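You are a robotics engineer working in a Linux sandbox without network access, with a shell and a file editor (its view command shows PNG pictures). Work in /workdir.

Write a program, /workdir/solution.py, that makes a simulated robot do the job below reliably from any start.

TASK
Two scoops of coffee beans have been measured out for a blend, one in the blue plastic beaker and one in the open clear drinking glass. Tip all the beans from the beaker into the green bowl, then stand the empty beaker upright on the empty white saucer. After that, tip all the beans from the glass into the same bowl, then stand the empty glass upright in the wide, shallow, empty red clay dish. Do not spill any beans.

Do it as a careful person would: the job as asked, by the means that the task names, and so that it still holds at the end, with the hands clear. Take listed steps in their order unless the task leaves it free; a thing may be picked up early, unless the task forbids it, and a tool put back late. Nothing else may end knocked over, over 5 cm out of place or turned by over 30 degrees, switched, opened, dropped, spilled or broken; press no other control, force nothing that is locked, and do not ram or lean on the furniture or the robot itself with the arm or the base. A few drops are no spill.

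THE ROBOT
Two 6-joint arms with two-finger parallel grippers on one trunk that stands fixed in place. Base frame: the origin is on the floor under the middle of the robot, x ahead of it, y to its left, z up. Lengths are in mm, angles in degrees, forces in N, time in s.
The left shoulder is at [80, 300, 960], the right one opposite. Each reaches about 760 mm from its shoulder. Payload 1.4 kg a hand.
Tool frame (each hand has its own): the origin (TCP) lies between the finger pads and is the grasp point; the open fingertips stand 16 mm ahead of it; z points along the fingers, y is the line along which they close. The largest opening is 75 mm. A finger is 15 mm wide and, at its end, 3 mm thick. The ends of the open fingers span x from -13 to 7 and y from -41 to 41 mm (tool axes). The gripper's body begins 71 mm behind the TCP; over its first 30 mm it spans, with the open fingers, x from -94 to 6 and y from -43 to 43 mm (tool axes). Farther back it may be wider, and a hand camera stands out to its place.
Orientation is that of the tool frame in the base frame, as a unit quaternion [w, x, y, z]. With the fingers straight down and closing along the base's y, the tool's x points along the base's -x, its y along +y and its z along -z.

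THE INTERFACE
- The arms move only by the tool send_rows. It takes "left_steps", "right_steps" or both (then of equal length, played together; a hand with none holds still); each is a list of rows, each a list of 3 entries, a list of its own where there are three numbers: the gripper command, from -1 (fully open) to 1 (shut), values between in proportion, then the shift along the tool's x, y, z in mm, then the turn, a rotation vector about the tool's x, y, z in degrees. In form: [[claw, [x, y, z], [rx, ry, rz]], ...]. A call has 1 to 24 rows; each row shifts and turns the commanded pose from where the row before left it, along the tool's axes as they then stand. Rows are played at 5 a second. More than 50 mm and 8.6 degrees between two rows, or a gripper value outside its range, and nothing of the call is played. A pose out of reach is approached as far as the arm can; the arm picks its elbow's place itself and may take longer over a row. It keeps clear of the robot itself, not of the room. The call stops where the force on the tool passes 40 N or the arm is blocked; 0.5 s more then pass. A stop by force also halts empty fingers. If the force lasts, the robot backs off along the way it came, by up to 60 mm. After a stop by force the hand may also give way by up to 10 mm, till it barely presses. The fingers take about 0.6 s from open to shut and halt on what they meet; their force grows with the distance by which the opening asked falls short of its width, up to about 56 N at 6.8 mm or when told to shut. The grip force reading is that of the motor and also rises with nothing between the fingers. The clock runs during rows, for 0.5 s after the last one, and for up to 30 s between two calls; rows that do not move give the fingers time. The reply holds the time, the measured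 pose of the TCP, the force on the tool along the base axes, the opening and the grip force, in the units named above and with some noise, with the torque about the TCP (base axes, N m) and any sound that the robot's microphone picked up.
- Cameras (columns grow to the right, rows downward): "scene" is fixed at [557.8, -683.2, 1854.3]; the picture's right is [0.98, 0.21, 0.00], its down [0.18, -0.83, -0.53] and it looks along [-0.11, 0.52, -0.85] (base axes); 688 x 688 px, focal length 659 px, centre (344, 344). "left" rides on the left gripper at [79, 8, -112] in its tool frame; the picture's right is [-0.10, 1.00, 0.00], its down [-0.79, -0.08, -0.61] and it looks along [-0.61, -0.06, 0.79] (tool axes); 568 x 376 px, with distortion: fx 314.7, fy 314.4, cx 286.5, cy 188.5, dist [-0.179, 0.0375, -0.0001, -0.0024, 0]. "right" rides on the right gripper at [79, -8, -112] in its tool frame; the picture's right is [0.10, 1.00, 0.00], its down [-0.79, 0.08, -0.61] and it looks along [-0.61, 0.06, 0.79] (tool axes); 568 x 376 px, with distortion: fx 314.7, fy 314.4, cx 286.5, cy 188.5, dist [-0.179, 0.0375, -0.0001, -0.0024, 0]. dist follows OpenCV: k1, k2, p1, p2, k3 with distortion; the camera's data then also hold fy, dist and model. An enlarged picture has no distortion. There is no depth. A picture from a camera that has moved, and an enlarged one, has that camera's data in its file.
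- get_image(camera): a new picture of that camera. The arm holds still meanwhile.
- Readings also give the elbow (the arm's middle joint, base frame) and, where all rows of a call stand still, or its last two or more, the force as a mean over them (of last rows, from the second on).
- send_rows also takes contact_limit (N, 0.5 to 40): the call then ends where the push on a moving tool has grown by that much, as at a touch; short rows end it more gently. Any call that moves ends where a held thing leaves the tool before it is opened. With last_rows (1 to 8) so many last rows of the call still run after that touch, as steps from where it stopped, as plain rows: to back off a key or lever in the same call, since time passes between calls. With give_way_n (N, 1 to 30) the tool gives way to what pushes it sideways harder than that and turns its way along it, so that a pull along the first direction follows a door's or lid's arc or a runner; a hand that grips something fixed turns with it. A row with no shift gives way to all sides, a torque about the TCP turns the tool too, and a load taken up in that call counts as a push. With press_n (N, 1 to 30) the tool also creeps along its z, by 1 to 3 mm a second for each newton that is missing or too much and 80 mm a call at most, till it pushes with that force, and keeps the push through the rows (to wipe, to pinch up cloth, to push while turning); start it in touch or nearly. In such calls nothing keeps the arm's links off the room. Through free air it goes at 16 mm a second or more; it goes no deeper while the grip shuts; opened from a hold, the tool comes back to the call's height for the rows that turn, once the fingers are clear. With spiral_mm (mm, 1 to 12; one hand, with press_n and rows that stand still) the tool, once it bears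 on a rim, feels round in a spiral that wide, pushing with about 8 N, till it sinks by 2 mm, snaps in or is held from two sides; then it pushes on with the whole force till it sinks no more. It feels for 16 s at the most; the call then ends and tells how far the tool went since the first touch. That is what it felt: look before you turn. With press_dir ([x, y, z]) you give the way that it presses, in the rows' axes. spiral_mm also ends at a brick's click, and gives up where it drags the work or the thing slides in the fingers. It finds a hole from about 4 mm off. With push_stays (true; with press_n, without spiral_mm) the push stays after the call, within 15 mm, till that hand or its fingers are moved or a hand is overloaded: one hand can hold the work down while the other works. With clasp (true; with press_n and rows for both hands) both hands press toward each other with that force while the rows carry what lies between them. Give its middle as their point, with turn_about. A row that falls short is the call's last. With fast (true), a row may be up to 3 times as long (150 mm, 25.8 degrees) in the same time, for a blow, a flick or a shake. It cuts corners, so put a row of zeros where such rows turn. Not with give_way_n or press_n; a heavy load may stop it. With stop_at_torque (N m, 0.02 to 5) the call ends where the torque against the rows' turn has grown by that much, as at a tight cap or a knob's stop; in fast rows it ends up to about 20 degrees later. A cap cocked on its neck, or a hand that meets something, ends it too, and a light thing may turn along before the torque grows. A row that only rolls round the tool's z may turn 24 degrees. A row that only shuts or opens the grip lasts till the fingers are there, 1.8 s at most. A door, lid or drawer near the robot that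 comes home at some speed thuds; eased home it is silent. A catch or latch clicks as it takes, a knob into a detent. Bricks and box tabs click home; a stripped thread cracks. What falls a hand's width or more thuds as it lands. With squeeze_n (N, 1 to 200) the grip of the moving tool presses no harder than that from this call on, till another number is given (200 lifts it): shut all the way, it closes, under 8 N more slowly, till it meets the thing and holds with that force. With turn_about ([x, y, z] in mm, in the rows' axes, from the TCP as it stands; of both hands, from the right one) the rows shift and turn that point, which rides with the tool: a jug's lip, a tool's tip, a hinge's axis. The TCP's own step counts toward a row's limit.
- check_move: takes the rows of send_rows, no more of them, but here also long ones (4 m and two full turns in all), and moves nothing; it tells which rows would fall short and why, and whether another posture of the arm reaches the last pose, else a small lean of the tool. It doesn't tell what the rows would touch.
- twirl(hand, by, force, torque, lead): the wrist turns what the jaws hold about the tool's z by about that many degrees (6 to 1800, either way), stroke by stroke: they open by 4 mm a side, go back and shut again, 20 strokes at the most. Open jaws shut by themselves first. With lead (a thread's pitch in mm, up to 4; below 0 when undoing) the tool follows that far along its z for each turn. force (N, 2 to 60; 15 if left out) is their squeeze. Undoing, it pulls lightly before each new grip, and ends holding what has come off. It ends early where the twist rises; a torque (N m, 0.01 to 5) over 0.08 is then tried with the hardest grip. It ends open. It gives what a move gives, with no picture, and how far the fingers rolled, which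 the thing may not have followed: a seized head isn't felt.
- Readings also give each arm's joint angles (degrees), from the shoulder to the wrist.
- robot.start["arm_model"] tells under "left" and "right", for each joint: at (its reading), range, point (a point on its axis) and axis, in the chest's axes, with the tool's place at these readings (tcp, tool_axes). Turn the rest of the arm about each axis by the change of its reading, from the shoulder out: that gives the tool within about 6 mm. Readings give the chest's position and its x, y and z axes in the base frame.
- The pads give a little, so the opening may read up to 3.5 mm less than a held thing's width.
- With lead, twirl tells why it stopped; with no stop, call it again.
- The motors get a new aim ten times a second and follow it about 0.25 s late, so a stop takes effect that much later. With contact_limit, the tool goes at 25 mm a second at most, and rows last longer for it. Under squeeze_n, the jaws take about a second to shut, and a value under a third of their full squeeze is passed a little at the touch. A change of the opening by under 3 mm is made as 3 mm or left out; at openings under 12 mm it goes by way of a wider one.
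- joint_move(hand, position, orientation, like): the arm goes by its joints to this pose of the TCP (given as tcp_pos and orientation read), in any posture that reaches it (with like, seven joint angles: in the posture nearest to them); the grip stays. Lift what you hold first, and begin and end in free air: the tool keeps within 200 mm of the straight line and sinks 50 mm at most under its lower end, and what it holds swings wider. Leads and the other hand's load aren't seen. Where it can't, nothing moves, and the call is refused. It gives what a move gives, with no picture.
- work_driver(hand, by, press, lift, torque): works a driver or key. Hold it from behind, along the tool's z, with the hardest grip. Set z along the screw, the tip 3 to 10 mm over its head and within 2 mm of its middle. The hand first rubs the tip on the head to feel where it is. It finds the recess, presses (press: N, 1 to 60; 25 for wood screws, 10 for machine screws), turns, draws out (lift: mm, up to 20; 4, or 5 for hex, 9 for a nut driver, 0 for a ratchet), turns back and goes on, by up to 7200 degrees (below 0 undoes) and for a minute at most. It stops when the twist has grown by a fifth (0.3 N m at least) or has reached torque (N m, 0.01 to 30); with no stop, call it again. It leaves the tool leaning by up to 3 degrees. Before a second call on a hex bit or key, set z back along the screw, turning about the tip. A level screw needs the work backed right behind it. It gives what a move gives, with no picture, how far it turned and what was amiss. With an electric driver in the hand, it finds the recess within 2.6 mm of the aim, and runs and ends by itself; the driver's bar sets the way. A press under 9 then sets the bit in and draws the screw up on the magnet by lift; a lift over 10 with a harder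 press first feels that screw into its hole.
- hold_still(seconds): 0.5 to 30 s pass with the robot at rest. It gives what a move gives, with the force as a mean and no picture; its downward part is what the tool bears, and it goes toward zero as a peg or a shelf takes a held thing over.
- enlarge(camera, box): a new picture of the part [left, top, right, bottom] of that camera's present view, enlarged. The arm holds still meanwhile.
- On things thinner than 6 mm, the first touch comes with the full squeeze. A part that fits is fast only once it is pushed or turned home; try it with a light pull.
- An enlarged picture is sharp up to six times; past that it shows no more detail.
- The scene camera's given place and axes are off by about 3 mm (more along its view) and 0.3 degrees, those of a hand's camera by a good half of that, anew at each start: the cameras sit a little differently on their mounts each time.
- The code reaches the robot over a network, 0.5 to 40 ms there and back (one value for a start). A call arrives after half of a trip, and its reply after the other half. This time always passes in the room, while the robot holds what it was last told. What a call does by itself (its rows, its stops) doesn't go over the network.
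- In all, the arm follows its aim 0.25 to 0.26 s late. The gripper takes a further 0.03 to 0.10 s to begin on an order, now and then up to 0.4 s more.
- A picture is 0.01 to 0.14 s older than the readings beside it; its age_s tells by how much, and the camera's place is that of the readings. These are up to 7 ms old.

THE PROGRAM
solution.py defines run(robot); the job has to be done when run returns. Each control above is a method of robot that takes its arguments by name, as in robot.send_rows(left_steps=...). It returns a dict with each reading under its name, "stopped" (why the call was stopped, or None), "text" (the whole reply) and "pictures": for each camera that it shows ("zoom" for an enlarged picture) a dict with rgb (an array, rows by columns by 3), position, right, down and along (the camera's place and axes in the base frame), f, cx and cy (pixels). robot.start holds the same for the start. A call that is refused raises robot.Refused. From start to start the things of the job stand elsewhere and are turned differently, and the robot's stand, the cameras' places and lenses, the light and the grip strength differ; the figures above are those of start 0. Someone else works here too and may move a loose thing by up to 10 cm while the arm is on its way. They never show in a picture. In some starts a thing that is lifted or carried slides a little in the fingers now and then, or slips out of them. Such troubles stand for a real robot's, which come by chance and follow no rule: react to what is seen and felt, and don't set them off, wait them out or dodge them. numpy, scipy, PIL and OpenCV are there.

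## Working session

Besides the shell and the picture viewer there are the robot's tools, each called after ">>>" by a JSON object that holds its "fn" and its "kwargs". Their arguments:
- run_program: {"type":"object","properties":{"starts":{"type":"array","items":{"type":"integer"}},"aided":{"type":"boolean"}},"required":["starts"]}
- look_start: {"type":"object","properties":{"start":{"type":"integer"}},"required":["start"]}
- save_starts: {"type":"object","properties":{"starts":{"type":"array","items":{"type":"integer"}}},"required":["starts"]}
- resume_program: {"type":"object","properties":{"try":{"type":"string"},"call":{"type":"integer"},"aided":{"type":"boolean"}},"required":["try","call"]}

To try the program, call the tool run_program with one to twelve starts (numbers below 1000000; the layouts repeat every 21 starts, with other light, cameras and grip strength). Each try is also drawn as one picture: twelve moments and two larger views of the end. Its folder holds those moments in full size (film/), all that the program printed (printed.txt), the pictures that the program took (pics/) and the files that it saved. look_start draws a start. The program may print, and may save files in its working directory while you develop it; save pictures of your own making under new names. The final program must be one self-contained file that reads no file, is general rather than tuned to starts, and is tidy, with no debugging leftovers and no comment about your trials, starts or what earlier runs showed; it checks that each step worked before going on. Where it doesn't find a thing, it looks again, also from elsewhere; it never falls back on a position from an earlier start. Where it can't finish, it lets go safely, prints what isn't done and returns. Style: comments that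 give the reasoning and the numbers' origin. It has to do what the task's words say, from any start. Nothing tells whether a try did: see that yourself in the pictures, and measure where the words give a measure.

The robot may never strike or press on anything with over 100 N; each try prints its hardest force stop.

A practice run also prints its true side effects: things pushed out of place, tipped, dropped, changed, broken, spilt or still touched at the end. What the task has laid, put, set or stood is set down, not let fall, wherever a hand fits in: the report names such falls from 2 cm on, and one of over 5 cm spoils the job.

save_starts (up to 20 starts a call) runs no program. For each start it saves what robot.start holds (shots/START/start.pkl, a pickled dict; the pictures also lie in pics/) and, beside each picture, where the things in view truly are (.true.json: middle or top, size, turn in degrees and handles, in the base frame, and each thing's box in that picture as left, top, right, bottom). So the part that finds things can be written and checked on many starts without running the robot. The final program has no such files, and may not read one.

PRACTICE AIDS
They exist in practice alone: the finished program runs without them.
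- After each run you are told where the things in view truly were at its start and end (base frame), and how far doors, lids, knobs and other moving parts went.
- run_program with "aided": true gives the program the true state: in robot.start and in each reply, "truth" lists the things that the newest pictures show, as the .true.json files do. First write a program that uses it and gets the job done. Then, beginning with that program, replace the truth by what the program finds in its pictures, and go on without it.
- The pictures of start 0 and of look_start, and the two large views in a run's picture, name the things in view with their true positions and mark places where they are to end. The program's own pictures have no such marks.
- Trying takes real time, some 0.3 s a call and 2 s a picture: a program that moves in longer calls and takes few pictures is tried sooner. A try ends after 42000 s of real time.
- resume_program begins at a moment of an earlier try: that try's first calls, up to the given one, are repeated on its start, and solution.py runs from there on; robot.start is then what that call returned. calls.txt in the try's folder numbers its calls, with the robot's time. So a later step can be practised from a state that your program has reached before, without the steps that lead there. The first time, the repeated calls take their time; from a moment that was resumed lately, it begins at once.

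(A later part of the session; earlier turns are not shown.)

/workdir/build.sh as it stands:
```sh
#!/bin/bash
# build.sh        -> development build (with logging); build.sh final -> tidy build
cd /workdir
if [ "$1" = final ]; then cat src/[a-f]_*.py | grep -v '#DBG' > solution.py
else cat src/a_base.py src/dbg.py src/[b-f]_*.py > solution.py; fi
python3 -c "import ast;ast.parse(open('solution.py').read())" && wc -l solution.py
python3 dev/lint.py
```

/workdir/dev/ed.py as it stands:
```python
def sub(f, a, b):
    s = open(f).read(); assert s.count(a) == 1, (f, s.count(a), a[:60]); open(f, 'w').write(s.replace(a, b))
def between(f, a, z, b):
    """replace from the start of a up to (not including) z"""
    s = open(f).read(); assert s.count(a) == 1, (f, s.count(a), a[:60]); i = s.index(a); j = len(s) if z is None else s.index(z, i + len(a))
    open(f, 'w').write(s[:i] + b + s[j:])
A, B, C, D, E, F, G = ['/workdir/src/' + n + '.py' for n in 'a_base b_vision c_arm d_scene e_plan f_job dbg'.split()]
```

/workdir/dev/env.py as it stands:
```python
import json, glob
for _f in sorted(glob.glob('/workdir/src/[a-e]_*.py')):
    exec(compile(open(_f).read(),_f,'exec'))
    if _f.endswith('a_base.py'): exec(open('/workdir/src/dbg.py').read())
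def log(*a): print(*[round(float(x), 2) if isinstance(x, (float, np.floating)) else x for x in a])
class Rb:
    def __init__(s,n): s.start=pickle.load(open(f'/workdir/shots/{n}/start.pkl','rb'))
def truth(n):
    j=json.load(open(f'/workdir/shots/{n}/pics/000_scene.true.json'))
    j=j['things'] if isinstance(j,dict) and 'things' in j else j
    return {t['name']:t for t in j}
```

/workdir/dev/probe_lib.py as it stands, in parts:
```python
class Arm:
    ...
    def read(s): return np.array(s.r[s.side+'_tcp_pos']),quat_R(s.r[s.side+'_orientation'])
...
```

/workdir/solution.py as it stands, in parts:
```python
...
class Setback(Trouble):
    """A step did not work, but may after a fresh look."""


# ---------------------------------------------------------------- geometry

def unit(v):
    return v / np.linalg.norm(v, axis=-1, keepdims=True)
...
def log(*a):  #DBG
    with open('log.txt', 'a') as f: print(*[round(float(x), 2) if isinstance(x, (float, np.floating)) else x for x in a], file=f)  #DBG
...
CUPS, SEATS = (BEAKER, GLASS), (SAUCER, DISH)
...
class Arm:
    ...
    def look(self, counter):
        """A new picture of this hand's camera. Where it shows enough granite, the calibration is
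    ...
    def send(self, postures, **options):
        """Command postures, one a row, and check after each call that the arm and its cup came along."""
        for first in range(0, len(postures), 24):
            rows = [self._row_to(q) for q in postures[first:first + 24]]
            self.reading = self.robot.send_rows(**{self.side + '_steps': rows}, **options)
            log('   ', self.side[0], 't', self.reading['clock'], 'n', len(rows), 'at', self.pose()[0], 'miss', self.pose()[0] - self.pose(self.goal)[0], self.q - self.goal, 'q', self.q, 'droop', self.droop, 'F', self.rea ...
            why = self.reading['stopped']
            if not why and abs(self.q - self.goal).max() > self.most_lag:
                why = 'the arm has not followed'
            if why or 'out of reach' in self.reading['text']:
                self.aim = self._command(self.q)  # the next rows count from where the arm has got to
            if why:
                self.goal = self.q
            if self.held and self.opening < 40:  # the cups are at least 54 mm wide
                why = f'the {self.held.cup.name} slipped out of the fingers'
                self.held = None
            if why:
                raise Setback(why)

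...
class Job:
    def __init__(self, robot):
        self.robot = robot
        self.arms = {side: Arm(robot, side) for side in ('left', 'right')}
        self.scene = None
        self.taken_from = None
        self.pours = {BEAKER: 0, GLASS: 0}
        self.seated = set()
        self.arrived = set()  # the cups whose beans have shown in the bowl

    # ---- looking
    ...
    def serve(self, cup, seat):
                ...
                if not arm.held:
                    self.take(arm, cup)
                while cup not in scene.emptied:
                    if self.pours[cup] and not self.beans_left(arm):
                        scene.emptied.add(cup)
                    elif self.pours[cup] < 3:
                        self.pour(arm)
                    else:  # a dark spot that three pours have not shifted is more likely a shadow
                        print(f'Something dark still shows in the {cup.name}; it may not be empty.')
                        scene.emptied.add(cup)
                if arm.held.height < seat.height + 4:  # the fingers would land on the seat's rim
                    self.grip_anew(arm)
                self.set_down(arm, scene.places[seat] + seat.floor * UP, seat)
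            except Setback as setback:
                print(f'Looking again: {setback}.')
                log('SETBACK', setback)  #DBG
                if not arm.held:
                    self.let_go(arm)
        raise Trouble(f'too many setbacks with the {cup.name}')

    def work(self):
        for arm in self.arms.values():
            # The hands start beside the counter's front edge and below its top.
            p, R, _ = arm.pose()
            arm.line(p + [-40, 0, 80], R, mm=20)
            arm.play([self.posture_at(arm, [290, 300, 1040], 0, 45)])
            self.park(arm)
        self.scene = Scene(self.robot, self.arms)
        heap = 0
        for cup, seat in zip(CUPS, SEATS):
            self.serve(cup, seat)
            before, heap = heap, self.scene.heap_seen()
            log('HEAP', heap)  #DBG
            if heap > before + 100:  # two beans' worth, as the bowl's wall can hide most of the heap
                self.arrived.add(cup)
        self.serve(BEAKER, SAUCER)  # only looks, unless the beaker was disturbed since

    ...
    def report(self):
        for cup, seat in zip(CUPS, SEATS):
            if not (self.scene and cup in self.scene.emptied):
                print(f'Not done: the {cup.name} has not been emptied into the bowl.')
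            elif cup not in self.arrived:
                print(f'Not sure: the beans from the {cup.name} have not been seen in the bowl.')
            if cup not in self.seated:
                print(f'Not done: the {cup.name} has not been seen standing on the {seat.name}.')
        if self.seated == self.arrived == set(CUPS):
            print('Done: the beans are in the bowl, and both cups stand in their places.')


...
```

```bash
cd /workdir && python3 dev/spill2.py $(cd runs; ls -d 023_*) 2>&1 | tail -12 | cut -c1-100; for r in runs/023_*; do echo $r $(grep -e ' pour' -e EMPTY -e HEAP $r/log.txt | sed -e 's/ step.*//' | tr -s ' ' | tr '\n' ';'); done
```

```text
023_start124 2 candidates
023_start125 0 candidates
023_start126 0 candidates
023_start127 1 candidates
023_start128 2 candidates
023_start129 1 candidates
023_start130 0 candidates
023_start131 0 candidates
023_start132 0 candidates
023_start133 2 candidates
023_start134 0 candidates
023_start135 0 candidates
runs/023_start124 pour 135.83 to 115;EMPTY? beaker 0.76 0.72 0.75;HEAP 820.92; pour 67.3 to 130; pour 70.23 to 125;EMPTY? glass 0.87 0.83 0.87;HEAP 1768.54;
runs/023_start125 pour 39.83 to 135; pour 45.17 to 130;EMPTY? beaker 1.0 1.0 1.0;HEAP 736.99; pour 43.16 to 135;EMPTY? glass 0.76 0.77 0.8;HEAP 1808.28;
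runs/023_start126 pour 38.31 to 135;EMPTY? beaker 0.87 0.86 0.86;HEAP 3439.11; pour 31.74 to 135;EMPTY? glass 0.72 0.72 0.72;HEAP 4922.28;
runs/023_start127 pour 40.24 to 135;EMPTY? beaker 1.0 1.0 1.0;HEAP 3191.29; pour 36.48 to 135;EMPTY? glass 0.79 0.76 0.8;HEAP 4910.92;
runs/023_start128 pour 44.3 to 135;EMPTY? beaker 0.89 0.91 0.89;HEAP 2559.73; pour 37.23 to 135;EMPTY? glass 0.76 0.75 0.67;HEAP 3224.31;
runs/023_start129 pour 97.17 to 120;EMPTY? beaker 1.0 1.0 1.0;HEAP 1274.02; pour 40.7 to 135;EMPTY? glass 0.69 0.62 0.7;HEAP 1733.02;
runs/023_start130 pour 67.08 to 130;EMPTY? beaker 1.0 1.0 1.0;HEAP 2119.66; pour 99.72 to 120;EMPTY? glass 0.82 1.0 0.77;HEAP 3323.47;
runs/023_start131 pour 80.29 to 125;EMPTY? beaker 0.97 1.0 1.0;HEAP 2140.36; pour 45.99 to 130;EMPTY? glass 0.78 0.74 0.79;HEAP 2856.3;
runs/023_start132 pour 44.0 to 135;EMPTY? beaker 0.91 0.92 1.0;HEAP 3169.42; pour 41.11 to 135;EMPTY? glass 0.78 0.79 0.74;HEAP 4832.39;
runs/023_start133 pour 46.8 to 130;EMPTY? beaker 0.85 0.82 0.82;HEAP 2155.25; pour 79.68 to 125;EMPTY? glass 0.82 0.85 0.7;HEAP 2719.86;
runs/023_start134 pour 62.22 to 130;EMPTY? beaker 1.0 1.0 1.0;HEAP 2407.72; pour 42.29 to 135;EMPTY? glass 0.84 0.82 0.74;HEAP 4081.57;
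runs/023_start135 pour 48.15 to 130;EMPTY? beaker 1.0 1.0 1.0;HEAP 1784.5; pour 41.85 to 135;EMPTY? glass 0.81 0.83 0.82;HEAP 2307.66;
```

View /workdir/pics/spill.png

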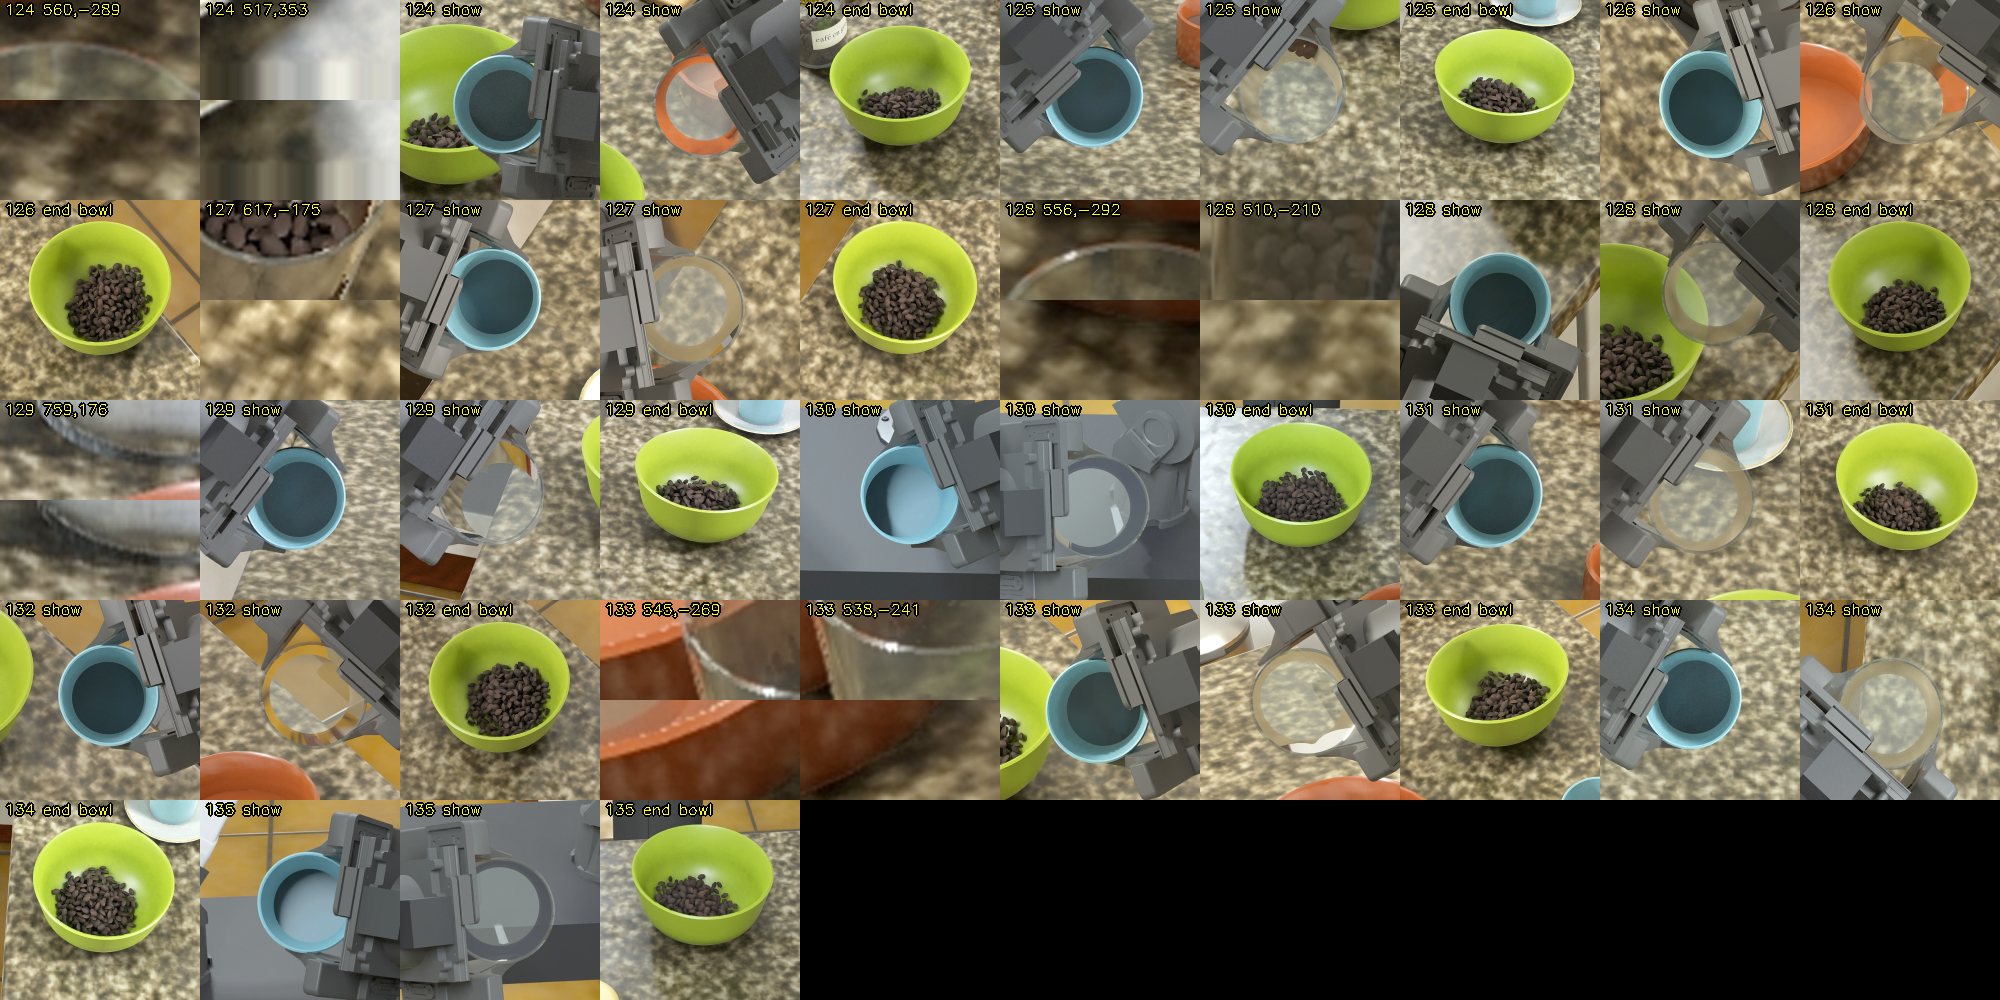

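```bash
cd /workdir && cat dev/show.py dev/vz.py | head -60; python3 dev/show.py show,'end glass' 4 500 023_start125
```

```text
exec(open('dev/env.py').read());exec(open('dev/vz.py').read())
# show.py tag cols size run...
tags=sys.argv[1].split(',');ims=[];labs=[];sz=int(sys.argv[3])
for run in sys.argv[4:]:
    for i,r in enumerate(recs(run)):
        if r['tag'] in tags:
            im=gam(r['view'],.8);k=sz/im.shape[1];ims.append(cv2.resize(im,None,fx=k,fy=k,interpolation=cv2.INTER_AREA));labs.append(f"{run[9:]} {i} {r['tag']}")
mont(ims,'pics/show.png',int(sys.argv[2]),labels=labs)
def loadv(f):
    d=json.load(open(f[:-4]+'.json'));d['rgb']=cv2.imread(f)[...,::-1];return View(d)
NAMES=dict(beaker='tooth mug',glass='juice glass',bowl='green bowl',saucer='saucer',dish='clay dish')
SS=[1,2,3,4,5,6,8,11,13,14,19,22]
def data(s):
    D=json.load(open(f'runs/006_start{s}/data.json'));Z=[loadv(f) for f in sorted(glob.glob(f'runs/006_start{s}/pics/*zoom.png'))]
    D['tiles']=Z[:4];D['z']=dict(zip(D['tags'][4:],Z[4:]));D['scene']=loadv(sorted(glob.glob(f'runs/006_start{s}/pics/*scene.png'))[-1]);return D
import sys;sys.path.insert(0,'/workdir/dev');from mont import mont
TH={t.name:t for t in THINGS}
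def recs(run):
    out=[]
    with open(f'/workdir/runs/{run}/rec.pkl','rb') as f:
        while True:
            try: r=pickle.load(f)
            except EOFError: return out
            v=View.__new__(View);v.__dict__.update(r['view']);v.rgb=np.ascontiguousarray(cv2.imdecode(v.rgb,1)[...,::-1]);r['view']=v;out.append(r)
def drawo(im,v,th,foot,axis,col=(0,255,0),k=1):
    p,t=th.outline(foot[None],axis,v.p)
    for q in v.project(p[0][np.abs(t[0]).sum(1)>0]): cv2.circle(im,tuple((q*k).round().astype(int).tolist()),1,col,-1)
def gam(v,g=.6): return np.ascontiguousarray((255*(v.rgb[...,::-1]/255.)**g).astype(np.uint8))
```

View /workdir/pics/show.png

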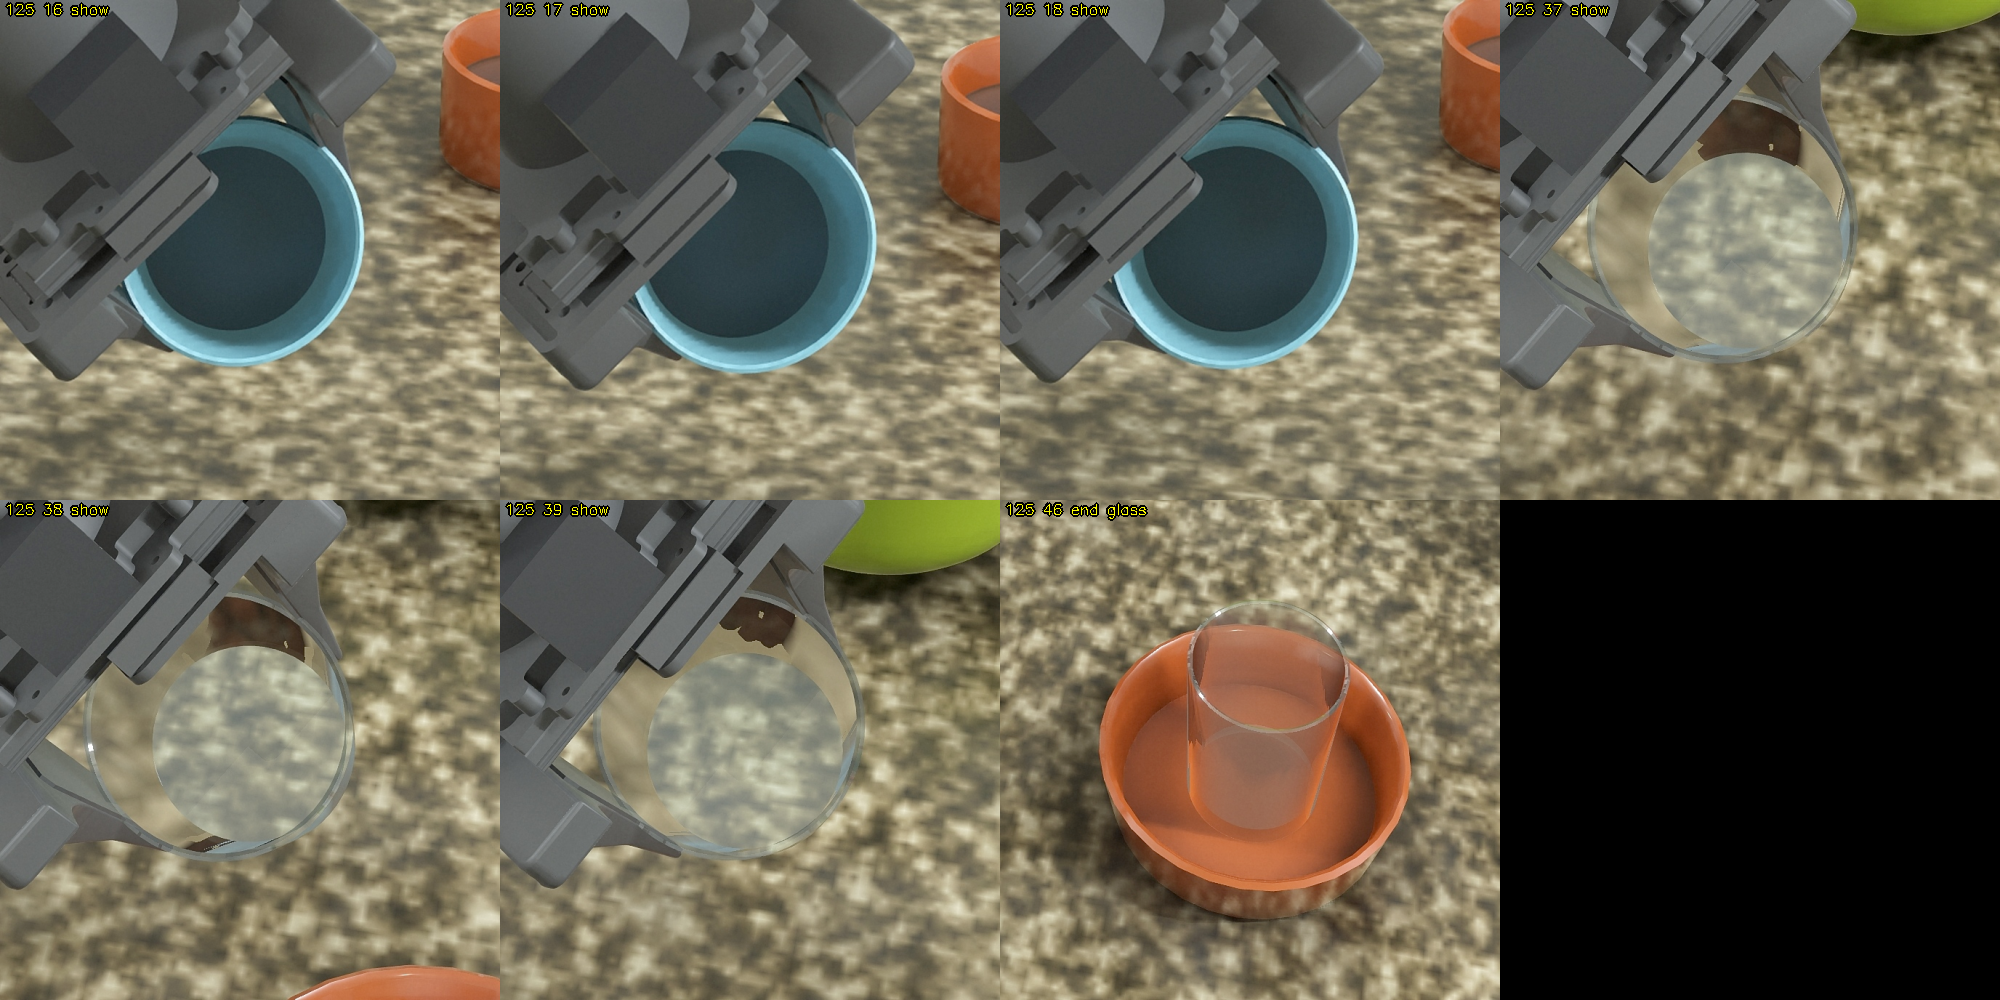

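```bash
cd /workdir && rm -rf dev/src_v3 && cp -r src dev/src_v3 && python3 - <<'E'
exec(open('/workdir/dev/ed.py').read())
sub(A,'''    """A step did not work, but may after a fresh look."""
''','''    """A step did not work, but may after a fresh look."""


class Slip(Setback):
    """A cup has left the fingers."""
''')
sub(C,'''                why = f'the {self.held.cup.name} slipped out of the fingers'
                self.held = None
''','''                name, self.held = self.held.cup.name, None
                raise Slip(f'the {name} slipped out of the fingers')
''')
sub(F,'''        self.arrived = set()  # the cups whose beans have shown in the bowl
''','''        self.doubts = []  # what could not be made sure of
''')
sub(F,'''                        print(f'Something dark still shows in the {cup.name}; it may not be empty.')
''','''                        self.doubts.append(f'something dark still shows in the {cup.name}')
''')
sub(F,'''                log('SETBACK', setback)  #DBG
''','''                log('SETBACK', setback)  #DBG
                if isinstance(setback, Slip) and cup not in scene.emptied:
                    self.doubts.append(f'beans may have been spilt when {setback}')
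''')
sub(F,'''            if heap > before + 100:  # two beans' worth, as the bowl's wall can hide most of the heap
                self.arrived.add(cup)
''','''            if heap < before + 100:  # two beans' worth, as the bowl's wall can hide most of the heap
                self.doubts.append(f'the beans from the {cup.name} have not been seen in the bowl')
''')
sub(F,'''            elif cup not in self.arrived:
                print(f'Not sure: the beans from the {cup.name} have not been seen in the bowl.')
''','')
sub(F,'''        if self.seated == self.arrived == set(CUPS):
''','''        for doubt in self.doubts:
            print(f'Not sure: {doubt}.')
        if self.seated == set(CUPS) and not self.doubts:
''')
E
./build.sh; grep -n "arrived" solution.py; diff -r src dev/src_v3 | grep -c '^[<>]'
```

```text
1301 solution.py
unknown attrs set() | unused ['time', 'REC'] []
24
```

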